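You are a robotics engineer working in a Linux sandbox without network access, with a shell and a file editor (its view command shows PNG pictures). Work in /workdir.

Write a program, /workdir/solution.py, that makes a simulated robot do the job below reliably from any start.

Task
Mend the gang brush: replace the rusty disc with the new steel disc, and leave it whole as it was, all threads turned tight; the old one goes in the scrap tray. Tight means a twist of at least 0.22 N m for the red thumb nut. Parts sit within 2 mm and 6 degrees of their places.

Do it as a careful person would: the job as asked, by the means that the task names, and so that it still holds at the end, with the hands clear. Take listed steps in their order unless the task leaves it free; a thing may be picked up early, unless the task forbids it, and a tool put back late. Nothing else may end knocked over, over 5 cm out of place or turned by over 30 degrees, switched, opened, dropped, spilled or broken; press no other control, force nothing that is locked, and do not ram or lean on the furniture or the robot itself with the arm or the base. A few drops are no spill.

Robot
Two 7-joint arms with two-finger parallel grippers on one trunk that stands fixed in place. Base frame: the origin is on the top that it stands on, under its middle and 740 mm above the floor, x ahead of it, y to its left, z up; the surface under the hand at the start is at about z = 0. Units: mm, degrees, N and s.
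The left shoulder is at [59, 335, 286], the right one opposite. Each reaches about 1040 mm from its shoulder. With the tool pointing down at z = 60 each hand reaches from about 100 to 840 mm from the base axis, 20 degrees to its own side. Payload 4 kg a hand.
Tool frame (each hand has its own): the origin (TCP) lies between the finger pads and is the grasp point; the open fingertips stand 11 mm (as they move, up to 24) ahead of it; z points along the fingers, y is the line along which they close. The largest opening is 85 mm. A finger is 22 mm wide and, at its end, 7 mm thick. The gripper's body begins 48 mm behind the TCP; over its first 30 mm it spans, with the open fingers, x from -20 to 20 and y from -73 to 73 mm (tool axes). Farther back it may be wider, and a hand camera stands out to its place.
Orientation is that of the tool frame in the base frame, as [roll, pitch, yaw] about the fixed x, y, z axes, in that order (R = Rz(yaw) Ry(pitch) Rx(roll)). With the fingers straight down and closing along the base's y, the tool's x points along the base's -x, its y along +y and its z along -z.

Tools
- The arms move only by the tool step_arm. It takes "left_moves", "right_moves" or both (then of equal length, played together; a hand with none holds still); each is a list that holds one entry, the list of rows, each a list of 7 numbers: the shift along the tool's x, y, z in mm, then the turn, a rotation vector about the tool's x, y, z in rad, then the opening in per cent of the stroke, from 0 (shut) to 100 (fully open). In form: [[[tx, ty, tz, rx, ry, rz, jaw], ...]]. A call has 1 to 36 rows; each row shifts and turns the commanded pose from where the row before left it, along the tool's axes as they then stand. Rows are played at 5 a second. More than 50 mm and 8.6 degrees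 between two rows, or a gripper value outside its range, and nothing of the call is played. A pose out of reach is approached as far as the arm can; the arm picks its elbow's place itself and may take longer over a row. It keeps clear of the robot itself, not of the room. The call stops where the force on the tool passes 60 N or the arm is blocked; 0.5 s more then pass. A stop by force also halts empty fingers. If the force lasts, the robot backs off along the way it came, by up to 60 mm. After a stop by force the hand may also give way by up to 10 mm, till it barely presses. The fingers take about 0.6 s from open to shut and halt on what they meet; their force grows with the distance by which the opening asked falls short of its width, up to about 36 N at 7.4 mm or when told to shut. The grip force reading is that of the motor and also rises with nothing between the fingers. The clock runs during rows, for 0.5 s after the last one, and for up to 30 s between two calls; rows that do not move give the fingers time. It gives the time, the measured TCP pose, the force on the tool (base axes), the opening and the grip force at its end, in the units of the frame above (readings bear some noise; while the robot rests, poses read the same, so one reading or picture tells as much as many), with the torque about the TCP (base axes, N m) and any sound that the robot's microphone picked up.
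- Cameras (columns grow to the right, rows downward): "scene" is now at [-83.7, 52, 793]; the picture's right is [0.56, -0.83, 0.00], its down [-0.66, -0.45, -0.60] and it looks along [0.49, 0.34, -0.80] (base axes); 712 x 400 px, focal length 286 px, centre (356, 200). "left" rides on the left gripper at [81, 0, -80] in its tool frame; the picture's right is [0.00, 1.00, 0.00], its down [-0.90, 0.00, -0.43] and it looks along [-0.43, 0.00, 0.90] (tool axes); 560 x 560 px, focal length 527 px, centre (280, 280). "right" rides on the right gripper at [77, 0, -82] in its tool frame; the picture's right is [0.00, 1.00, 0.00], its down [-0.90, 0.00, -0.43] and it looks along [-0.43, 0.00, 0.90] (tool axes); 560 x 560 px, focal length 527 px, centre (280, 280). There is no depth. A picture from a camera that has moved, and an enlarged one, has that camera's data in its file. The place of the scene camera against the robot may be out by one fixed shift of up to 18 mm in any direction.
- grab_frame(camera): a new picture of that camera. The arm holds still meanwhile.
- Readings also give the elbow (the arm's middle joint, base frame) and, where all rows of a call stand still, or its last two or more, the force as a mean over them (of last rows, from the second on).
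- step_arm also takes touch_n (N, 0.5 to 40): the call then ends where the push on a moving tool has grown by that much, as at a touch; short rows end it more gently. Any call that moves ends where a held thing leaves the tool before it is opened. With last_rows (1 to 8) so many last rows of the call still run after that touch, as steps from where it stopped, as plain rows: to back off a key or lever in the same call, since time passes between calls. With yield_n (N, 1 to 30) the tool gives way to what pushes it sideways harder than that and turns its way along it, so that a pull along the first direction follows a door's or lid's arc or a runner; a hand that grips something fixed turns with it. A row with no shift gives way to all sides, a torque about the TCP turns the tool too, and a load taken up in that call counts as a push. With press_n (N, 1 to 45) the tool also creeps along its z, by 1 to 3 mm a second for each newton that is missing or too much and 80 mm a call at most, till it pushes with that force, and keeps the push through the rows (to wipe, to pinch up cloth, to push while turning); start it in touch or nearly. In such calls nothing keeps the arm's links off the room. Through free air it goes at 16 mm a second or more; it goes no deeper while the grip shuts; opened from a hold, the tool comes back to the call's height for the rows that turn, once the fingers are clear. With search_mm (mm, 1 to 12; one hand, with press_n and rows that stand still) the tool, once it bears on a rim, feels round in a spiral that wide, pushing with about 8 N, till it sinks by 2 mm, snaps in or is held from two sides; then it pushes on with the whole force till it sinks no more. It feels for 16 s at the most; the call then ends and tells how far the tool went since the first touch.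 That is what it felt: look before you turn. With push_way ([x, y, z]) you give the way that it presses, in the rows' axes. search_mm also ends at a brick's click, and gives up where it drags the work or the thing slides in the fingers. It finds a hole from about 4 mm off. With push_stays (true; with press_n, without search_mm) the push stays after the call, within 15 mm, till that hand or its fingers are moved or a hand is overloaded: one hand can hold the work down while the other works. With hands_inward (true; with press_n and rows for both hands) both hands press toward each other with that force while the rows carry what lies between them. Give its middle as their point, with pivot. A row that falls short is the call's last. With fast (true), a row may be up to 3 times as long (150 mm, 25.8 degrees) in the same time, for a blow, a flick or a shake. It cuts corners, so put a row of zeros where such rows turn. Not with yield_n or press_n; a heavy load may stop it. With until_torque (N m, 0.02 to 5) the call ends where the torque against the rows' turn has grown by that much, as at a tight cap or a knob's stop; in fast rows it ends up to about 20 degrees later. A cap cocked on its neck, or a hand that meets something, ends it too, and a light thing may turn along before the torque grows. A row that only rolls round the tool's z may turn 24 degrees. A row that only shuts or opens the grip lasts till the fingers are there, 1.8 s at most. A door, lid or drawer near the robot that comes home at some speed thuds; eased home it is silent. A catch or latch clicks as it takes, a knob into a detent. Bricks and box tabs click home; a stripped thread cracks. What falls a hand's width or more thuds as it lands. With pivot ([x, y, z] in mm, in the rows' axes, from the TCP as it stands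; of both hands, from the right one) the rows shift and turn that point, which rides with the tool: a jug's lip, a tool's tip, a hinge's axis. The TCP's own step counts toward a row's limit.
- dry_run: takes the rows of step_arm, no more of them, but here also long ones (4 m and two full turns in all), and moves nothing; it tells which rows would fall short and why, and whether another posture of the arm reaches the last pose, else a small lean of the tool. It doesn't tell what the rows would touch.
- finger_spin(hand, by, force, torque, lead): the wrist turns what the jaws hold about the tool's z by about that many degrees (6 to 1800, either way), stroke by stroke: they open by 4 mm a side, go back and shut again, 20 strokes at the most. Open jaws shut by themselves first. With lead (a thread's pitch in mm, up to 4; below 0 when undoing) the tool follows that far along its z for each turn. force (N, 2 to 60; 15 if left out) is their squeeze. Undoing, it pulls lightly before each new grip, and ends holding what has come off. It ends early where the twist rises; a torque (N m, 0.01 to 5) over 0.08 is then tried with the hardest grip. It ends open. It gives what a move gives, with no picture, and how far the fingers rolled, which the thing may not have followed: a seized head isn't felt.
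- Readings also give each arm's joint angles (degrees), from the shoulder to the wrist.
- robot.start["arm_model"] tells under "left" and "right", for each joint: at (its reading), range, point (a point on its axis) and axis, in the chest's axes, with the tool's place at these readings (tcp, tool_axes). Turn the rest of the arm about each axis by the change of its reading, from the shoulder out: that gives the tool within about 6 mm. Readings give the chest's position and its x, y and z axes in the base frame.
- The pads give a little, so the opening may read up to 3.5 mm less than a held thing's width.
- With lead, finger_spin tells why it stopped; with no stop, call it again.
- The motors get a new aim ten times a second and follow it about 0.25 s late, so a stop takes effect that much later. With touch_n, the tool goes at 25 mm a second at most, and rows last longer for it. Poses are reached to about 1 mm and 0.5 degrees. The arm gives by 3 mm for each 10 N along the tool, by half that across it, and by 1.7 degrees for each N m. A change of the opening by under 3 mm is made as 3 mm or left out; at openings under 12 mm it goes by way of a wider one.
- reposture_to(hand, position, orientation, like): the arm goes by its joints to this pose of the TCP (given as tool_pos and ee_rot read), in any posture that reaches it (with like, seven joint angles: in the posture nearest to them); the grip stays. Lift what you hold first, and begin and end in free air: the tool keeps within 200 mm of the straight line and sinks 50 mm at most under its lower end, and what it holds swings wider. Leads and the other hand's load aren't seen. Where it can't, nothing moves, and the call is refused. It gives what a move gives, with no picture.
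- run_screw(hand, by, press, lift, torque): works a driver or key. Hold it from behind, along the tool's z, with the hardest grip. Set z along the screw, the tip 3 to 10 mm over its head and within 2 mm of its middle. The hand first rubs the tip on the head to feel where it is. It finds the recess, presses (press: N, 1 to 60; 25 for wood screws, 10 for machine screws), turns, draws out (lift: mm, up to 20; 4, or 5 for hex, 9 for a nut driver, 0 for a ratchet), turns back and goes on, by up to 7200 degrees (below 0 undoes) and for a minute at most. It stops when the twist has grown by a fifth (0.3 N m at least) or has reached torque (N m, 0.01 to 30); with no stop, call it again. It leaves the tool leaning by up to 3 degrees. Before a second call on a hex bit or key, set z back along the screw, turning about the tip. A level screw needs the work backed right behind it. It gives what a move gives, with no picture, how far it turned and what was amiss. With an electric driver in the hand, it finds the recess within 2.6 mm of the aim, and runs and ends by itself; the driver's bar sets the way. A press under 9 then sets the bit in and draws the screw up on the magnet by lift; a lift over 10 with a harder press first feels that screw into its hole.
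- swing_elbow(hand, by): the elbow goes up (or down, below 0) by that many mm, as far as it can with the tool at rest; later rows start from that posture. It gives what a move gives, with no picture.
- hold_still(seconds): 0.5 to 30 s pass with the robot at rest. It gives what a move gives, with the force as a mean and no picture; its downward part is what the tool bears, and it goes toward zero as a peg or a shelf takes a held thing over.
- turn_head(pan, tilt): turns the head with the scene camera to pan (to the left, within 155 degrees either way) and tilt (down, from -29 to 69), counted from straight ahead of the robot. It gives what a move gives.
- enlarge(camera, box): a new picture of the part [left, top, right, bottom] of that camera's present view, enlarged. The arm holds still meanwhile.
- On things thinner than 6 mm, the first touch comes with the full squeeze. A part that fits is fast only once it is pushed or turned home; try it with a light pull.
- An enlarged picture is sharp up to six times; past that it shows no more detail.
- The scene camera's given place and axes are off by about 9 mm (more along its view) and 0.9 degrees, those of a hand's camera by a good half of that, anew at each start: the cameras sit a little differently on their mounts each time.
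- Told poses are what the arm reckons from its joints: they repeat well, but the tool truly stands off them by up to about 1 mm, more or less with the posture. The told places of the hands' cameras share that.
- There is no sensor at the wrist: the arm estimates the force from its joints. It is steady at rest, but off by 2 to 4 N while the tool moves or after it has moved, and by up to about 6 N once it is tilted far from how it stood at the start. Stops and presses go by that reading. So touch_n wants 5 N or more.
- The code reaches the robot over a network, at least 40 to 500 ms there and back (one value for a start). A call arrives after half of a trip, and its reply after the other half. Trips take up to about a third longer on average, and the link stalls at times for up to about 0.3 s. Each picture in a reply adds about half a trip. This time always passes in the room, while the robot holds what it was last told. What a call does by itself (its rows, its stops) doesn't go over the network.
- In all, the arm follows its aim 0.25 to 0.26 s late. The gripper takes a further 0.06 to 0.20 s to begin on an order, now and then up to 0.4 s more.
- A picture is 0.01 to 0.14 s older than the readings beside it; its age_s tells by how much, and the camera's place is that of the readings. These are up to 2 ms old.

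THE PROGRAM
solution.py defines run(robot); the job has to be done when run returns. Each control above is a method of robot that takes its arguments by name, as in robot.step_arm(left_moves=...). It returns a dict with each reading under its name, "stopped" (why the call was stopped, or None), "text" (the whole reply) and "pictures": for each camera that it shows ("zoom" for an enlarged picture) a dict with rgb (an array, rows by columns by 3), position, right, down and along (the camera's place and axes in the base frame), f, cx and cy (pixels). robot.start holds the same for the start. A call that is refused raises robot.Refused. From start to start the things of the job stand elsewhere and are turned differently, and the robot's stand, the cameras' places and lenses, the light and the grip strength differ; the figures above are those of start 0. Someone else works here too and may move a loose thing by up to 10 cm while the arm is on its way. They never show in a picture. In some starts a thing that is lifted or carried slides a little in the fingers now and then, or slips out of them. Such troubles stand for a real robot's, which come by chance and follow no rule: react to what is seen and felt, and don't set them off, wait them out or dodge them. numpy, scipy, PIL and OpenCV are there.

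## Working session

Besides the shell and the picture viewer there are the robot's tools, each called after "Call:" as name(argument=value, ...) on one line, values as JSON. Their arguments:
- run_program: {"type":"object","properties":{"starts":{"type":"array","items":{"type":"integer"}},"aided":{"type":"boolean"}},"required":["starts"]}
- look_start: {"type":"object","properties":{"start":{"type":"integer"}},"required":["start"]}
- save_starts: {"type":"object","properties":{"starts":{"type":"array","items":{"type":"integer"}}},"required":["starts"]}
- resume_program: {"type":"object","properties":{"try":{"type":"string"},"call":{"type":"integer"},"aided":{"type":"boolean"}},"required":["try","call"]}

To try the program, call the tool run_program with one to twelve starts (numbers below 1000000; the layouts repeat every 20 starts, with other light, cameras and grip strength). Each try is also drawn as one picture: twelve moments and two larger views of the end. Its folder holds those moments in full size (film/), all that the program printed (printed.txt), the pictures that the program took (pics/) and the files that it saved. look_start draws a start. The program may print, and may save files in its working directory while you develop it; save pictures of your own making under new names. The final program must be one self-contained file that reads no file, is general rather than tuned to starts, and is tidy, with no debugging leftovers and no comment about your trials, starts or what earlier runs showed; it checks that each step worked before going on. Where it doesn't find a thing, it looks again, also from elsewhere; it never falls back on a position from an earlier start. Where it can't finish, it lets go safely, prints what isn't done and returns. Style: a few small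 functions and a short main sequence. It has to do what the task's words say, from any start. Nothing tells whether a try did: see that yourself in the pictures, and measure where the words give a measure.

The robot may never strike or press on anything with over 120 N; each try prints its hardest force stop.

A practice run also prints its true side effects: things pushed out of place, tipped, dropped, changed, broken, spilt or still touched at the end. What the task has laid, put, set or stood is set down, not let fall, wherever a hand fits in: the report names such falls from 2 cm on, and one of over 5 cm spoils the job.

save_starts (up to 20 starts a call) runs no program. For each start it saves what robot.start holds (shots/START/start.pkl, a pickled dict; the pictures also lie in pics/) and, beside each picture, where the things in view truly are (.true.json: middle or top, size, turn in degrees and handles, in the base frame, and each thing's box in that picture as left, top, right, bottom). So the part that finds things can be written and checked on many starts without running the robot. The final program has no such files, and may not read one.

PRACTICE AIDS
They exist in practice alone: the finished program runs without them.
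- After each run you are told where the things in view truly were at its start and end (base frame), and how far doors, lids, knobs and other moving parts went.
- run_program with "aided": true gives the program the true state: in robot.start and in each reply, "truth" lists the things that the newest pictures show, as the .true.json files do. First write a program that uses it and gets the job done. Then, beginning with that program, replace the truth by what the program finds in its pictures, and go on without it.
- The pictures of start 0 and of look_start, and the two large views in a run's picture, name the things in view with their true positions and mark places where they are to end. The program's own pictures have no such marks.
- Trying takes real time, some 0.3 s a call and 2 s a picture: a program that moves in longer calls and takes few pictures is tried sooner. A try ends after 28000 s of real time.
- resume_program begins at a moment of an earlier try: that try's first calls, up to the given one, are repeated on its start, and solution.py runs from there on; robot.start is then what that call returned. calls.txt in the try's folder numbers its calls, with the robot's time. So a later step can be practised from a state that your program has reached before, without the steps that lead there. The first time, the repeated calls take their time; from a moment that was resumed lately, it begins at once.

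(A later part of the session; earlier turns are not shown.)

Call:
run_program(starts=[216,220,224,225,226,227,228,229,230,231,232,233])

```text
start 216: the program ran to its end; ended at 1643 s after 673 calls; force stops 0; side effects: none; picture: runs/045_start216/film.png
truly, at the start (base frame, mm): steel disc middle [82.0, 231.0, 6.0], turned -37.0 degrees; brass disc middle [255.0, 354.0, 82.0], turned -135.0 degrees; steel disc middle [255.0, 354.0, 106.0], turned -135.0 degrees; red thumb nut middle [255.0, 354.0, 122.0], turned -135.0 degrees; rusty disc middle [255.0, 354.0, 58.0], turned -135.0 degrees; scrap top [361.0, 530.0, 4.0], turned -135.0 degrees; leaflet middle [399.0, 97.0, 133.0], turned -145.0 degrees; scrap tray middle [361.0, 530.0, 15.0], turned -135.0 degrees
truly, at the end (base frame, mm): steel disc middle [255.0, 354.0, 58.0], turned -53.0 degrees; brass disc middle [255.0, 354.0, 82.0], turned -135.0 degrees; steel disc middle [254.0, 354.0, 106.0], turned -135.0 degrees; red thumb nut middle [255.0, 354.0, 122.0], turned -22.0 degrees; rusty disc middle [359.0, 529.0, 10.0], turned -125.0 degrees; scrap top [361.0, 530.0, 4.0], turned -135.0 degrees
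truly, parts that move: brown mailer right inner wall turns from 90 (shut) to 0 (open) degrees: 0 at the start, 0 to 0 on the way, 0 at the end; brown mailer right back ear turns from 90 (shut) to 0 (open) degrees: 0 at the start, 0 to 0 on the way, 0 at the end; brown mailer right lid wing turns from 90 (shut) to 0 (open) degrees: 0 at the start, 0 to 0 on the way, 0 at the end; brown mailer right outer wall turns from 90 (shut) to 0 (open) degrees: -0 at the start, -0 to -0 on the way, -0 at the end
The brush is mended.

start 220: the program ran to its end; ended at 1355 s after 671 calls; force stops 0; side effects: none; picture: runs/045_start220/film.png
truly, at the start (base frame, mm): steel disc middle [185.0, 386.0, 6.0], turned -80.0 degrees; brass disc middle [255.0, 354.0, 82.0], turned -135.0 degrees; steel disc middle [255.0, 354.0, 106.0], turned -135.0 degrees; red thumb nut middle [255.0, 354.0, 122.0], turned -135.0 degrees; rusty disc middle [255.0, 354.0, 58.0], turned -135.0 degrees; scrap top [361.0, 530.0, 4.0], turned -135.0 degrees; leaflet middle [366.0, 200.0, 133.0], turned -126.0 degrees; scrap tray middle [361.0, 530.0, 15.0], turned -135.0 degrees
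truly, at the end (base frame, mm): steel disc middle [254.0, 353.0, 58.0], turned -81.0 degrees; brass disc middle [254.0, 354.0, 82.0], turned -135.0 degrees; steel disc middle [254.0, 353.0, 106.0], turned -136.0 degrees; red thumb nut middle [255.0, 354.0, 122.0], turned -147.0 degrees; rusty disc middle [362.0, 529.0, 10.0], turned -96.0 degrees; scrap top [361.0, 530.0, 4.0], turned -135.0 degrees
truly, parts that move: brown mailer right inner wall turns from 90 (shut) to 0 (open) degrees: 0 at the start, 0 to 0 on the way, 0 at the end; brown mailer right back ear turns from 90 (shut) to 0 (open) degrees: 0 at the start, 0 to 0 on the way, 0 at the end; brown mailer right outer wall turns from 90 (shut) to 0 (open) degrees: -0 at the start, -0 to -0 on the way, -0 at the end; brown mailer right lid wing turns from 90 (shut) to 0 (open) degrees: 0 at the start, 0 to 0 on the way, 0 at the end; brown mailer right front ear turns from 90 (shut) to 0 (open) degrees: -0 at the start, -0 to -0 on the way, -0 at the end
The brush is mended.

start 224: the program ran to its end; ended at 1348 s after 690 calls; force stops 0; side effects: none; picture: runs/045_start224/film.png
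truly, at the start (base frame, mm): steel disc middle [147.0, 184.0, 6.0], turned 48.0 degrees; brass disc middle [184.0, 283.0, 82.0], turned -135.0 degrees; steel disc middle [184.0, 283.0, 106.0], turned -135.0 degrees; red thumb nut middle [184.0, 283.0, 122.0], turned -135.0 degrees; rusty disc middle [184.0, 283.0, 58.0], turned -135.0 degrees; scrap top [290.0, 460.0, 4.0], turned -135.0 degrees; leaflet middle [448.0, 94.0, 133.0], turned -116.0 degrees; scrap tray middle [290.0, 460.0, 15.0], turned -135.0 degrees; seal carton middle [474.0, 643.0, 10.0], turned -51.0 degrees; brass impeller middle [559.0, 559.0, 9.0], turned -135.0 degrees
truly, at the end (base frame, mm): steel disc middle [184.0, 283.0, 58.0], turned 48.0 degrees; brass disc middle [184.0, 283.0, 82.0], turned -135.0 degrees; steel disc middle [184.0, 283.0, 106.0], turned -135.0 degrees; red thumb nut middle [184.0, 283.0, 122.0], turned -63.0 degrees; rusty disc middle [289.0, 458.0, 10.0], turned -145.0 degrees; scrap top [290.0, 460.0, 4.0], turned -135.0 degrees
truly, parts that move: brown mailer right inner wall turns from 90 (shut) to 0 (open) degrees: 0 at the start, 0 to 0 on the way, 0 at the end; brown mailer right wall top turns from 90 (shut) to 0 (open) degrees: 0 at the start, 0 to 0 on the way, 0 at the end
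nut: reposture_to was refused: it found no way there; nothing moved
The brush is mended.

start 225: the program ran to its end; ended at 1424 s after 794 calls; force stops 0; side effects: none; picture: runs/045_start225/film.png
truly, at the start (base frame, mm): steel disc middle [14.0, 186.0, 6.0], turned -57.0 degrees; brass disc middle [113.0, 212.0, 82.0], turned -135.0 degrees; steel disc middle [113.0, 212.0, 106.0], turned -135.0 degrees; red thumb nut middle [113.0, 212.0, 122.0], turned -135.0 degrees; rusty disc middle [113.0, 212.0, 58.0], turned -135.0 degrees; scrap top [219.0, 389.0, 4.0], turned -135.0 degrees; leaflet middle [337.0, -5.0, 133.0], turned -136.0 degrees; brass impeller middle [488.0, 488.0, 9.0], turned -135.0 degrees; seal carton middle [403.0, 573.0, 10.0], turned -51.0 degrees; brown mailer right inner wall middle [508.0, 632.0, 2.0], turned to 0.0 degrees (shut 90.0, open 0.0); scrap tray middle [219.0, 389.0, 15.0], turned -135.0 degrees; brown mailer right wall top middle [532.0, 656.0, 2.0], turned to 0.0 degrees (shut 90.0, open 0.0); brown mailer right outer wall middle [556.0, 681.0, 2.0], turned to -0.0 degrees (shut 90.0, open 0.0); brown mailer right back ear middle [625.0, 627.0, 2.0], turned to 0.0 degrees (shut 90.0, open 0.0); brown mailer right lid wing middle [694.0, 571.0, 2.0], turned to 0.0 degrees (shut 90.0, open 0.0)
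truly, at the end (base frame, mm): steel disc middle [113.0, 212.0, 58.0], turned -57.0 degrees; brass disc middle [113.0, 212.0, 82.0], turned -134.0 degrees; steel disc middle [113.0, 212.0, 106.0], turned -135.0 degrees; red thumb nut middle [113.0, 212.0, 122.0], turned -87.0 degrees; rusty disc middle [219.0, 391.0, 10.0], turned -136.0 degrees; scrap top [219.0, 389.0, 4.0], turned -135.0 degrees
truly, parts that move: brown mailer right inner wall turns from 90 (shut) to 0 (open) degrees: 0 at the start, 0 to 0 on the way, 0 at the end; brown mailer right wall top turns from 90 (shut) to 0 (open) degrees: 0 at the start, 0 to 0 on the way, 0 at the end; brown mailer right outer wall turns from 90 (shut) to 0 (open) degrees: -0 at the start, -0 to -0 on the way, -0 at the end; brown mailer right back ear turns from 90 (shut) to 0 (open) degrees: 0 at the start, 0 to 0 on the way, 0 at the end; brown mailer right lid wing turns from 90 (shut) to 0 (open) degrees: 0 at the start, 0 to 0 on the way, 0 at the end
nut: reposture_to was refused: it found no way there; nothing moved
nut: reposture_to was refused: it found no way there; nothing moved
The brush is mended.

start 226: the program ran to its end; ended at 1589 s after 725 calls; force stops 0; side effects: none; picture: runs/045_start226/film.png
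truly, at the start (base frame, mm): steel disc middle [102.0, 227.0, 6.0], turned -14.0 degrees; brass disc middle [184.0, 283.0, 82.0], turned -135.0 degrees; steel disc middle [184.0, 283.0, 106.0], turned -135.0 degrees; red thumb nut middle [184.0, 283.0, 122.0], turned -135.0 degrees; rusty disc middle [184.0, 283.0, 58.0], turned -135.0 degrees; scrap top [290.0, 460.0, 4.0], turned -135.0 degrees; leaflet middle [385.0, 161.0, 133.0], turned -152.0 degrees; scrap tray middle [290.0, 460.0, 15.0], turned -135.0 degrees; seal carton middle [474.0, 643.0, 10.0], turned -51.0 degrees; brass impeller middle [559.0, 559.0, 9.0], turned -135.0 degrees
truly, at the end (base frame, mm): steel disc middle [184.0, 283.0, 58.0], turned 66.0 degrees; brass disc middle [184.0, 283.0, 82.0], turned -135.0 degrees; steel disc middle [184.0, 283.0, 106.0], turned -105.0 degrees; red thumb nut middle [184.0, 283.0, 122.0], turned -152.0 degrees; rusty disc middle [288.0, 461.0, 10.0], turned -175.0 degrees; scrap top [290.0, 460.0, 4.0], turned -135.0 degrees
truly, parts that move: brown mailer right inner wall turns from 90 (shut) to 0 (open) degrees: 0 at the start, 0 to 0 on the way, 0 at the end; brown mailer right wall top turns from 90 (shut) to 0 (open) degrees: 0 at the start, 0 to 0 on the way, 0 at the end; brown mailer right outer wall turns from 90 (shut) to 0 (open) degrees: -0 at the start, -0 to -0 on the way, -0 at the end; brown mailer right back ear turns from 90 (shut) to 0 (open) degrees: 0 at the start, 0 to 0 on the way, 0 at the end; brown mailer right lid wing turns from 90 (shut) to 0 (open) degrees: 0 at the start, 0 to 0 on the way, 0 at the end
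new disc: reposture_to was refused: it found no way there; nothing moved
new disc: reposture_to was refused: it found no way there; nothing moved
nut: reposture_to was refused: it found no way there; nothing moved
The brush is mended.

start 227: the program ran to its end; ended at 1386 s after 675 calls; force stops 0; side effects: none; picture: runs/045_start227/film.png
truly, at the start (base frame, mm): steel disc middle [2.0, 248.0, 6.0], turned 79.0 degrees; brass disc middle [184.0, 283.0, 82.0], turned -135.0 degrees; steel disc middle [184.0, 283.0, 106.0], turned -135.0 degrees; red thumb nut middle [184.0, 283.0, 122.0], turned -135.0 degrees; rusty disc middle [184.0, 283.0, 58.0], turned -135.0 degrees; scrap top [290.0, 460.0, 4.0], turned -135.0 degrees; leaflet middle [468.0, 114.0, 133.0], turned -144.0 degrees; scrap tray middle [290.0, 460.0, 15.0], turned -135.0 degrees
truly, at the end (base frame, mm): steel disc middle [184.0, 283.0, 58.0], turned 179.0 degrees; brass disc middle [184.0, 283.0, 82.0], turned -36.0 degrees; steel disc middle [184.0, 283.0, 106.0], turned -75.0 degrees; red thumb nut middle [184.0, 283.0, 122.0], turned -99.0 degrees; rusty disc middle [288.0, 462.0, 10.0], turned -145.0 degrees; scrap top [290.0, 460.0, 4.0], turned -135.0 degrees
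truly, parts that move: brown mailer right inner wall turns from 90 (shut) to 0 (open) degrees: 0 at the start, 0 to 0 on the way, 0 at the end; brown mailer right wall top turns from 90 (shut) to 0 (open) degrees: 0 at the start, 0 to 0 on the way, 0 at the end; brown mailer right front ear turns from 90 (shut) to 0 (open) degrees: -0 at the start, -0 to -0 on the way, -0 at the end; brown mailer right outer wall turns from 90 (shut) to 0 (open) degrees: -0 at the start, -0 to -0 on the way, -0 at the end
The brush is mended.

start 228: the program ran to its end; ended at 1313 s after 666 calls; force stops 0; side effects: none; picture: runs/045_start228/film.png
truly, at the start (base frame, mm): steel disc middle [111.0, 64.0, 6.0], turned -144.0 degrees; brass disc middle [184.0, 283.0, 82.0], turned -135.0 degrees; steel disc middle [184.0, 283.0, 106.0], turned -135.0 degrees; red thumb nut middle [184.0, 283.0, 122.0], turned -135.0 degrees; rusty disc middle [184.0, 283.0, 58.0], turned -135.0 degrees; scrap top [290.0, 460.0, 4.0], turned -135.0 degrees; leaflet middle [462.0, 100.0, 133.0], turned -119.0 degrees; scrap tray middle [290.0, 460.0, 15.0], turned -135.0 degrees; seal carton middle [474.0, 643.0, 10.0], turned -51.0 degrees
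truly, at the end (base frame, mm): steel disc middle [184.0, 283.0, 58.0], turned 166.0 degrees; brass disc middle [184.0, 283.0, 82.0], turned -136.0 degrees; steel disc middle [184.0, 283.0, 106.0], turned -136.0 degrees; red thumb nut middle [184.0, 283.0, 122.0], turned -71.0 degrees; rusty disc middle [290.0, 458.0, 10.0], turned -147.0 degrees; scrap top [290.0, 460.0, 4.0], turned -135.0 degrees
truly, parts that move: brown mailer right inner wall turns from 90 (shut) to 0 (open) degrees: 0 at the start, 0 to 0 on the way, 0 at the end; brown mailer right wall top turns from 90 (shut) to 0 (open) degrees: 0 at the start, 0 to 0 on the way, 0 at the end; brown mailer right outer wall turns from 90 (shut) to 0 (open) degrees: -0 at the start, -0 to -0 on the way, -0 at the end
nut: reposture_to was refused: it found no way there; nothing moved
The brush is mended.

start 229: the program ran to its end; ended at 1514 s after 697 calls; force stops 0; side effects: none; picture: runs/045_start229/film.png
truly, at the start (base frame, mm): steel disc middle [91.0, 175.0, 6.0], turned 62.0 degrees; brass disc middle [184.0, 283.0, 82.0], turned -135.0 degrees; steel disc middle [184.0, 283.0, 106.0], turned -135.0 degrees; red thumb nut middle [184.0, 283.0, 122.0], turned -135.0 degrees; rusty disc middle [184.0, 283.0, 58.0], turned -135.0 degrees; scrap top [290.0, 460.0, 4.0], turned -135.0 degrees; leaflet middle [406.0, 181.0, 133.0], turned -133.0 degrees; scrap tray middle [290.0, 460.0, 15.0], turned -135.0 degrees; seal carton middle [474.0, 643.0, 10.0], turned -51.0 degrees; brass impeller middle [559.0, 559.0, 9.0], turned -135.0 degrees
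truly, at the end (base frame, mm): steel disc middle [184.0, 283.0, 58.0], turned 41.0 degrees; brass disc middle [184.0, 283.0, 82.0], turned -137.0 degrees; steel disc middle [184.0, 283.0, 106.0], turned -137.0 degrees; red thumb nut middle [184.0, 283.0, 122.0], turned -67.0 degrees; rusty disc middle [289.0, 463.0, 10.0], turned 164.0 degrees; scrap top [290.0, 460.0, 4.0], turned -135.0 degrees
truly, parts that move: brown mailer right inner wall turns from 90 (shut) to 0 (open) degrees: 0 at the start, 0 to 0 on the way, 0 at the end; brown mailer right wall top turns from 90 (shut) to 0 (open) degrees: 0 at the start, 0 to 0 on the way, 0 at the end; brown mailer right outer wall turns from 90 (shut) to 0 (open) degrees: -0 at the start, -0 to -0 on the way, -0 at the end
nut: reposture_to was refused: it found no way there; nothing moved
The brush is mended.

start 230: the program ran to its end; ended at 1254 s after 653 calls; force stops 0; side effects: none; picture: runs/045_start230/film.png
truly, at the start (base frame, mm): brass disc middle [255.0, 354.0, 82.0], turned -135.0 degrees; steel disc middle [255.0, 354.0, 106.0], turned -135.0 degrees; red thumb nut middle [255.0, 354.0, 122.0], turned -135.0 degrees; rusty disc middle [255.0, 354.0, 58.0], turned -135.0 degrees; scrap top [361.0, 530.0, 4.0], turned -135.0 degrees; leaflet middle [555.0, 210.0, 133.0], turned -136.0 degrees; scrap tray middle [361.0, 530.0, 15.0], turned -135.0 degrees
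truly, at the end (base frame, mm): steel disc middle [255.0, 354.0, 58.0], turned -130.0 degrees; brass disc middle [254.0, 354.0, 82.0], turned -136.0 degrees; steel disc middle [255.0, 354.0, 106.0], turned -135.0 degrees; red thumb nut middle [255.0, 354.0, 122.0], turned -19.0 degrees; rusty disc middle [359.0, 530.0, 10.0], turned -115.0 degrees; scrap top [361.0, 530.0, 4.0], turned -135.0 degrees
truly, parts that move: brown mailer right inner wall turns from 90 (shut) to 0 (open) degrees: 0 at the start, 0 to 0 on the way, 0 at the end; brown mailer right outer wall turns from 90 (shut) to 0 (open) degrees: -0 at the start, -0 to -0 on the way, -0 at the end; brown mailer right back ear turns from 90 (shut) to 0 (open) degrees: 0 at the start, 0 to 0 on the way, 0 at the end; brown mailer right lid wing turns from 90 (shut) to 0 (open) degrees: 0 at the start, 0 to 0 on the way, 0 at the end; brown mailer right front ear turns from 90 (shut) to 0 (open) degrees: -0 at the start, -0 to -0 on the way, -0 at the end
The brush is mended.

start 231: the program ran to its end; ended at 1352 s after 644 calls; force stops 0; side effects: none; picture: runs/045_start231/film.png
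truly, at the start (base frame, mm): steel disc middle [117.0, 142.0, 6.0], turned 110.0 degrees; brass disc middle [219.0, 318.0, 82.0], turned -135.0 degrees; steel disc middle [219.0, 318.0, 106.0], turned -135.0 degrees; red thumb nut middle [219.0, 318.0, 122.0], turned -135.0 degrees; rusty disc middle [219.0, 318.0, 58.0], turned -135.0 degrees; scrap top [325.0, 495.0, 4.0], turned -135.0 degrees; leaflet middle [448.0, 150.0, 133.0], turned -134.0 degrees; scrap tray middle [325.0, 495.0, 15.0], turned -135.0 degrees; seal carton middle [509.0, 679.0, 10.0], turned -51.0 degrees; brass impeller middle [594.0, 594.0, 9.0], turned -135.0 degrees
truly, at the end (base frame, mm): steel disc middle [219.0, 319.0, 58.0], turned 80.0 degrees; brass disc middle [219.0, 319.0, 82.0], turned -136.0 degrees; steel disc middle [219.0, 318.0, 106.0], turned -135.0 degrees; red thumb nut middle [219.0, 318.0, 122.0], turned -54.0 degrees; rusty disc middle [323.0, 499.0, 10.0], turned 165.0 degrees; scrap top [325.0, 495.0, 4.0], turned -135.0 degrees
truly, parts that move: brown mailer right inner wall turns from 90 (shut) to 0 (open) degrees: 0 at the start, 0 to 0 on the way, 0 at the end; brown mailer right wall top turns from 90 (shut) to 0 (open) degrees: 0 at the start, 0 to 0 on the way, 0 at the end; brown mailer right outer wall turns from 90 (shut) to 0 (open) degrees: -0 at the start, -0 to -0 on the way, -0 at the end
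nut: it is not where it was
The brush is mended.

start 232: the program ran to its end; ended at 1321 s after 639 calls; force stops 0; side effects: none; picture: runs/045_start232/film.png
truly, at the start (base frame, mm): steel disc middle [206.0, 368.0, 6.0], turned -86.0 degrees; brass disc middle [396.0, 495.0, 82.0], turned -135.0 degrees; steel disc middle [396.0, 495.0, 106.0], turned -135.0 degrees; red thumb nut middle [396.0, 495.0, 122.0], turned -135.0 degrees; rusty disc middle [396.0, 495.0, 58.0], turned -135.0 degrees; scrap top [502.0, 672.0, 4.0], turned -135.0 degrees; leaflet middle [520.0, 228.0, 133.0], turned -125.0 degrees; scrap tray middle [502.0, 672.0, 15.0], turned -135.0 degrees
truly, at the end (base frame, mm): steel disc middle [396.0, 495.0, 58.0], turned 164.0 degrees; brass disc middle [396.0, 495.0, 82.0], turned -135.0 degrees; steel disc middle [396.0, 495.0, 106.0], turned -135.0 degrees; red thumb nut middle [396.0, 495.0, 122.0], turned -161.0 degrees; rusty disc middle [503.0, 672.0, 10.0], turned -145.0 degrees; scrap top [502.0, 672.0, 4.0], turned -135.0 degrees
truly, parts that move: brown mailer right inner wall turns from 90 (shut) to 0 (open) degrees: 0 at the start, 0 to 0 on the way, 0 at the end; brown mailer right outer wall turns from 90 (shut) to 0 (open) degrees: -0 at the start, -0 to -0 on the way, -0 at the end
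The brush is mended.

start 233: the program ran to its end; ended at 1560 s after 679 calls; force stops 0; side effects: none; picture: runs/045_start233/film.png
truly, at the start (base frame, mm): steel disc middle [236.0, 475.0, 6.0], turned 19.0 degrees; brass disc middle [255.0, 354.0, 82.0], turned -135.0 degrees; steel disc middle [255.0, 354.0, 106.0], turned -135.0 degrees; red thumb nut middle [255.0, 354.0, 122.0], turned -135.0 degrees; rusty disc middle [255.0, 354.0, 58.0], turned -135.0 degrees; scrap top [361.0, 530.0, 4.0], turned -135.0 degrees; leaflet middle [467.0, 225.0, 133.0], turned -134.0 degrees; scrap tray middle [361.0, 530.0, 15.0], turned -135.0 degrees; seal carton middle [544.0, 714.0, 10.0], turned -51.0 degrees; brass impeller middle [629.0, 629.0, 9.0], turned -135.0 degrees; brown mailer right inner wall middle [649.0, 773.0, 2.0], turned to 0.0 degrees (shut 90.0, open 0.0); brown mailer right wall top middle [673.0, 798.0, 2.0], turned to 0.0 degrees (shut 90.0, open 0.0)
truly, at the end (base frame, mm): steel disc middle [254.0, 353.0, 58.0], turned -47.0 degrees; brass disc middle [254.0, 353.0, 82.0], turned -140.0 degrees; steel disc middle [255.0, 354.0, 106.0], turned -136.0 degrees; red thumb nut middle [255.0, 354.0, 122.0], turned 92.0 degrees; rusty disc middle [363.0, 525.0, 10.0], turned -110.0 degrees; scrap top [361.0, 530.0, 4.0], turned -135.0 degrees
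truly, parts that move: brown mailer right inner wall turns from 90 (shut) to 0 (open) degrees: 0 at the start, 0 to 0 on the way, 0 at the end; brown mailer right wall top turns from 90 (shut) to 0 (open) degrees: 0 at the start, 0 to 0 on the way, 0 at the end; brown mailer right back ear turns from 90 (shut) to 0 (open) degrees: 0 at the start, 0 to 0 on the way, 0 at the end; brown mailer right outer wall turns from 90 (shut) to 0 (open) degrees: -0 at the start, -0 to -0 on the way, -0 at the end; brown mailer right lid wing turns from 90 (shut) to 0 (open) degrees: 0 at the start, 0 to 0 on the way, 0 at the end
The brush is mended.
```

View /workdir/runs/045_start231/film.png

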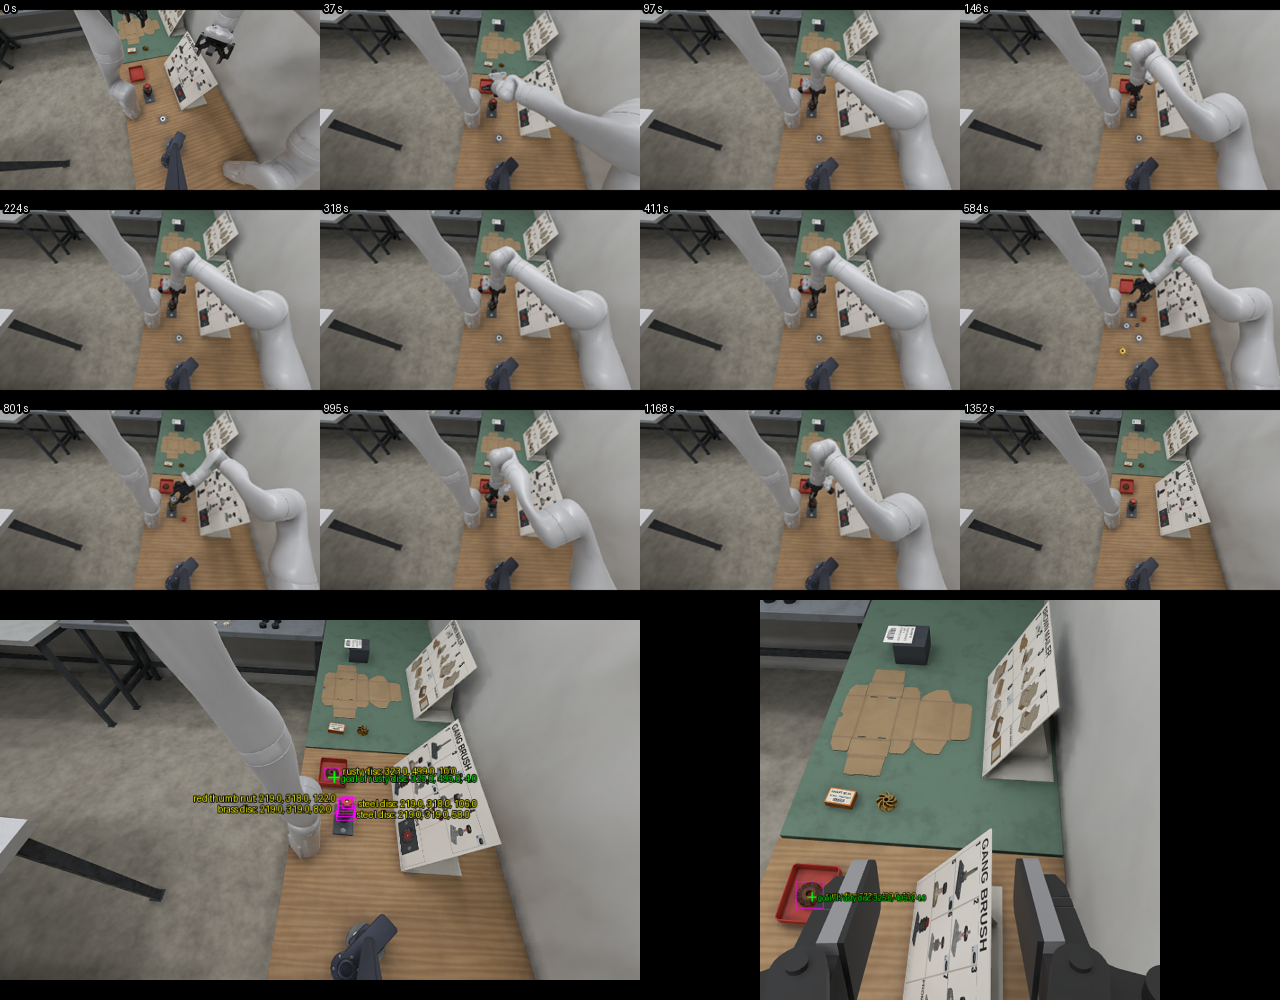

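```bash
cd /workdir && cmp solution.py dev/clean_v5.py && echo same-as-tested; grep -c -i -E "harness|truth|open\(" solution.py; awk 'length>120' solution.py | wc -l; python - <<'E'
import glob, cv2, numpy as np, os
ims=[]
for run in sorted(glob.glob('runs/045_start*')):
    f=sorted(glob.glob(run+'/pics/*t.png'))[-1]
    im=cv2.resize(cv2.imread(f),(400,400)); cv2.putText(im,run[-3:]+' '+os.path.basename(f),(4,18),0,.6,(0,255,255),2); ims.append(im)
cv2.imwrite('dev/m_end.png',np.vstack([np.hstack(ims[i:i+4]) for i in range(0,12,4)]))
E
```

```text
same-as-tested
0
0
```

View /workdir/dev/m_end.png

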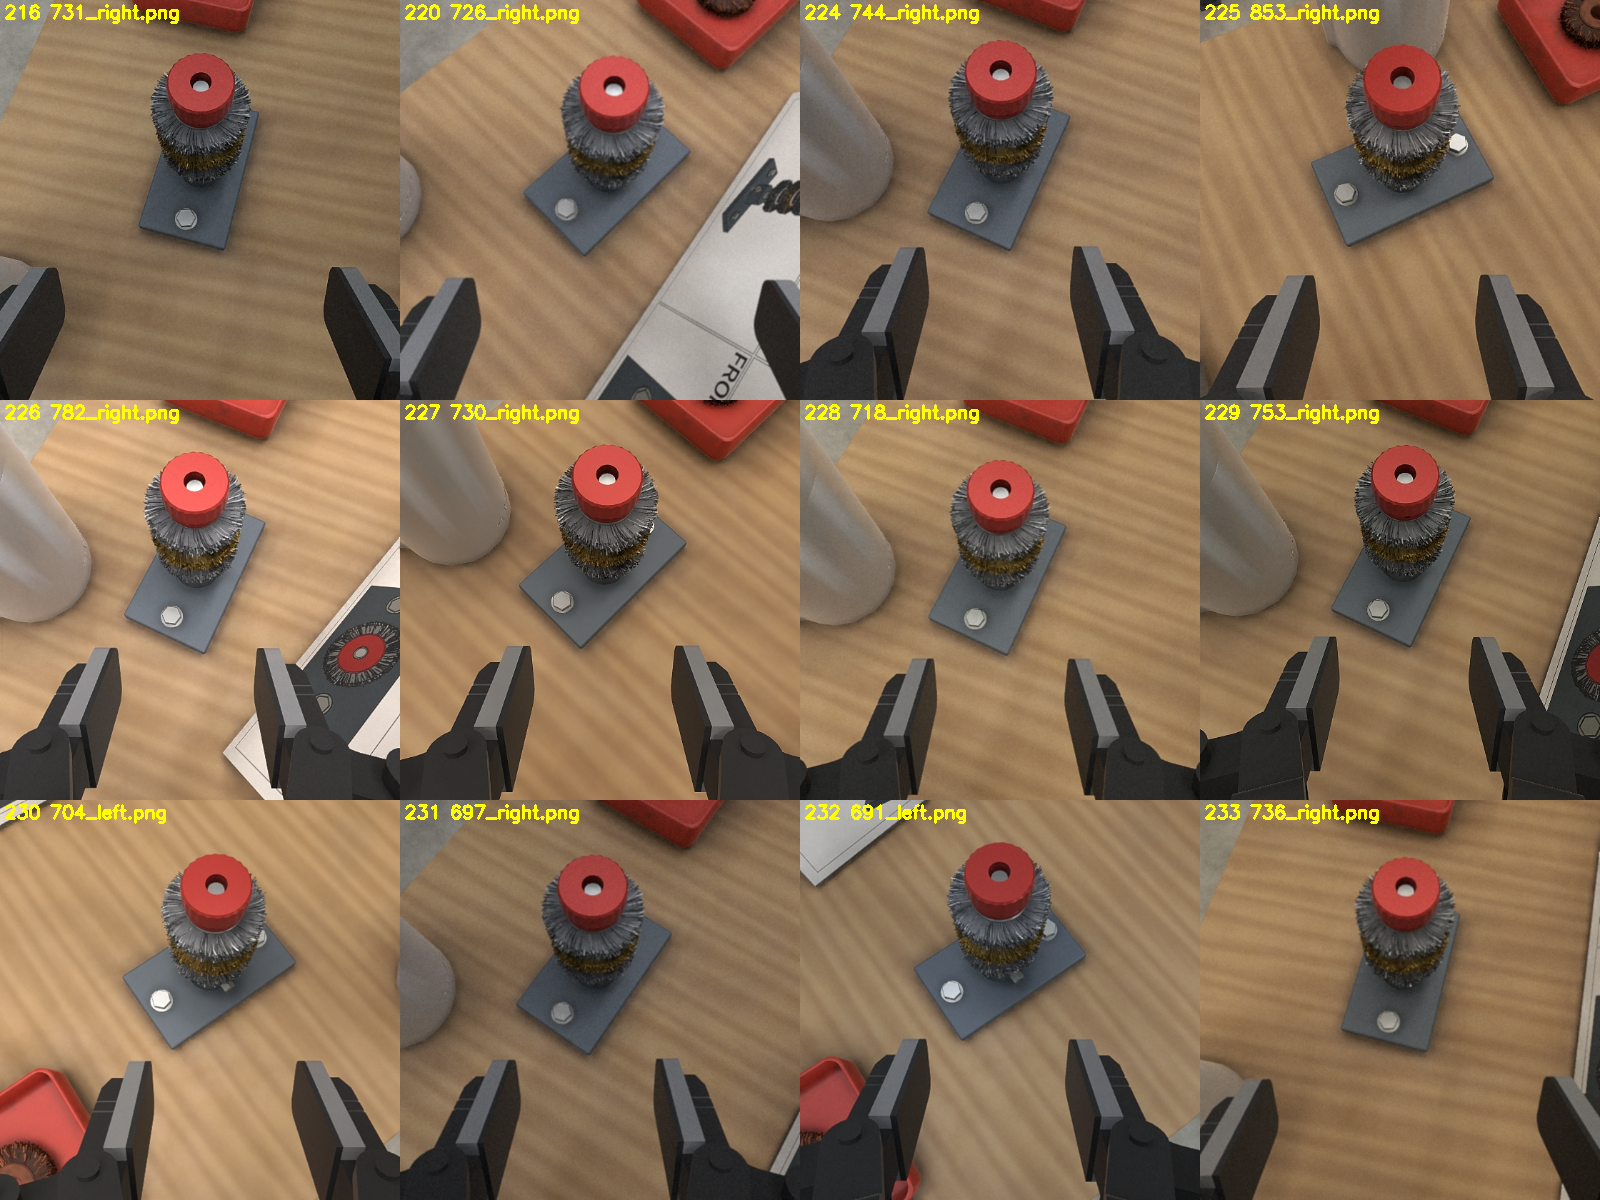

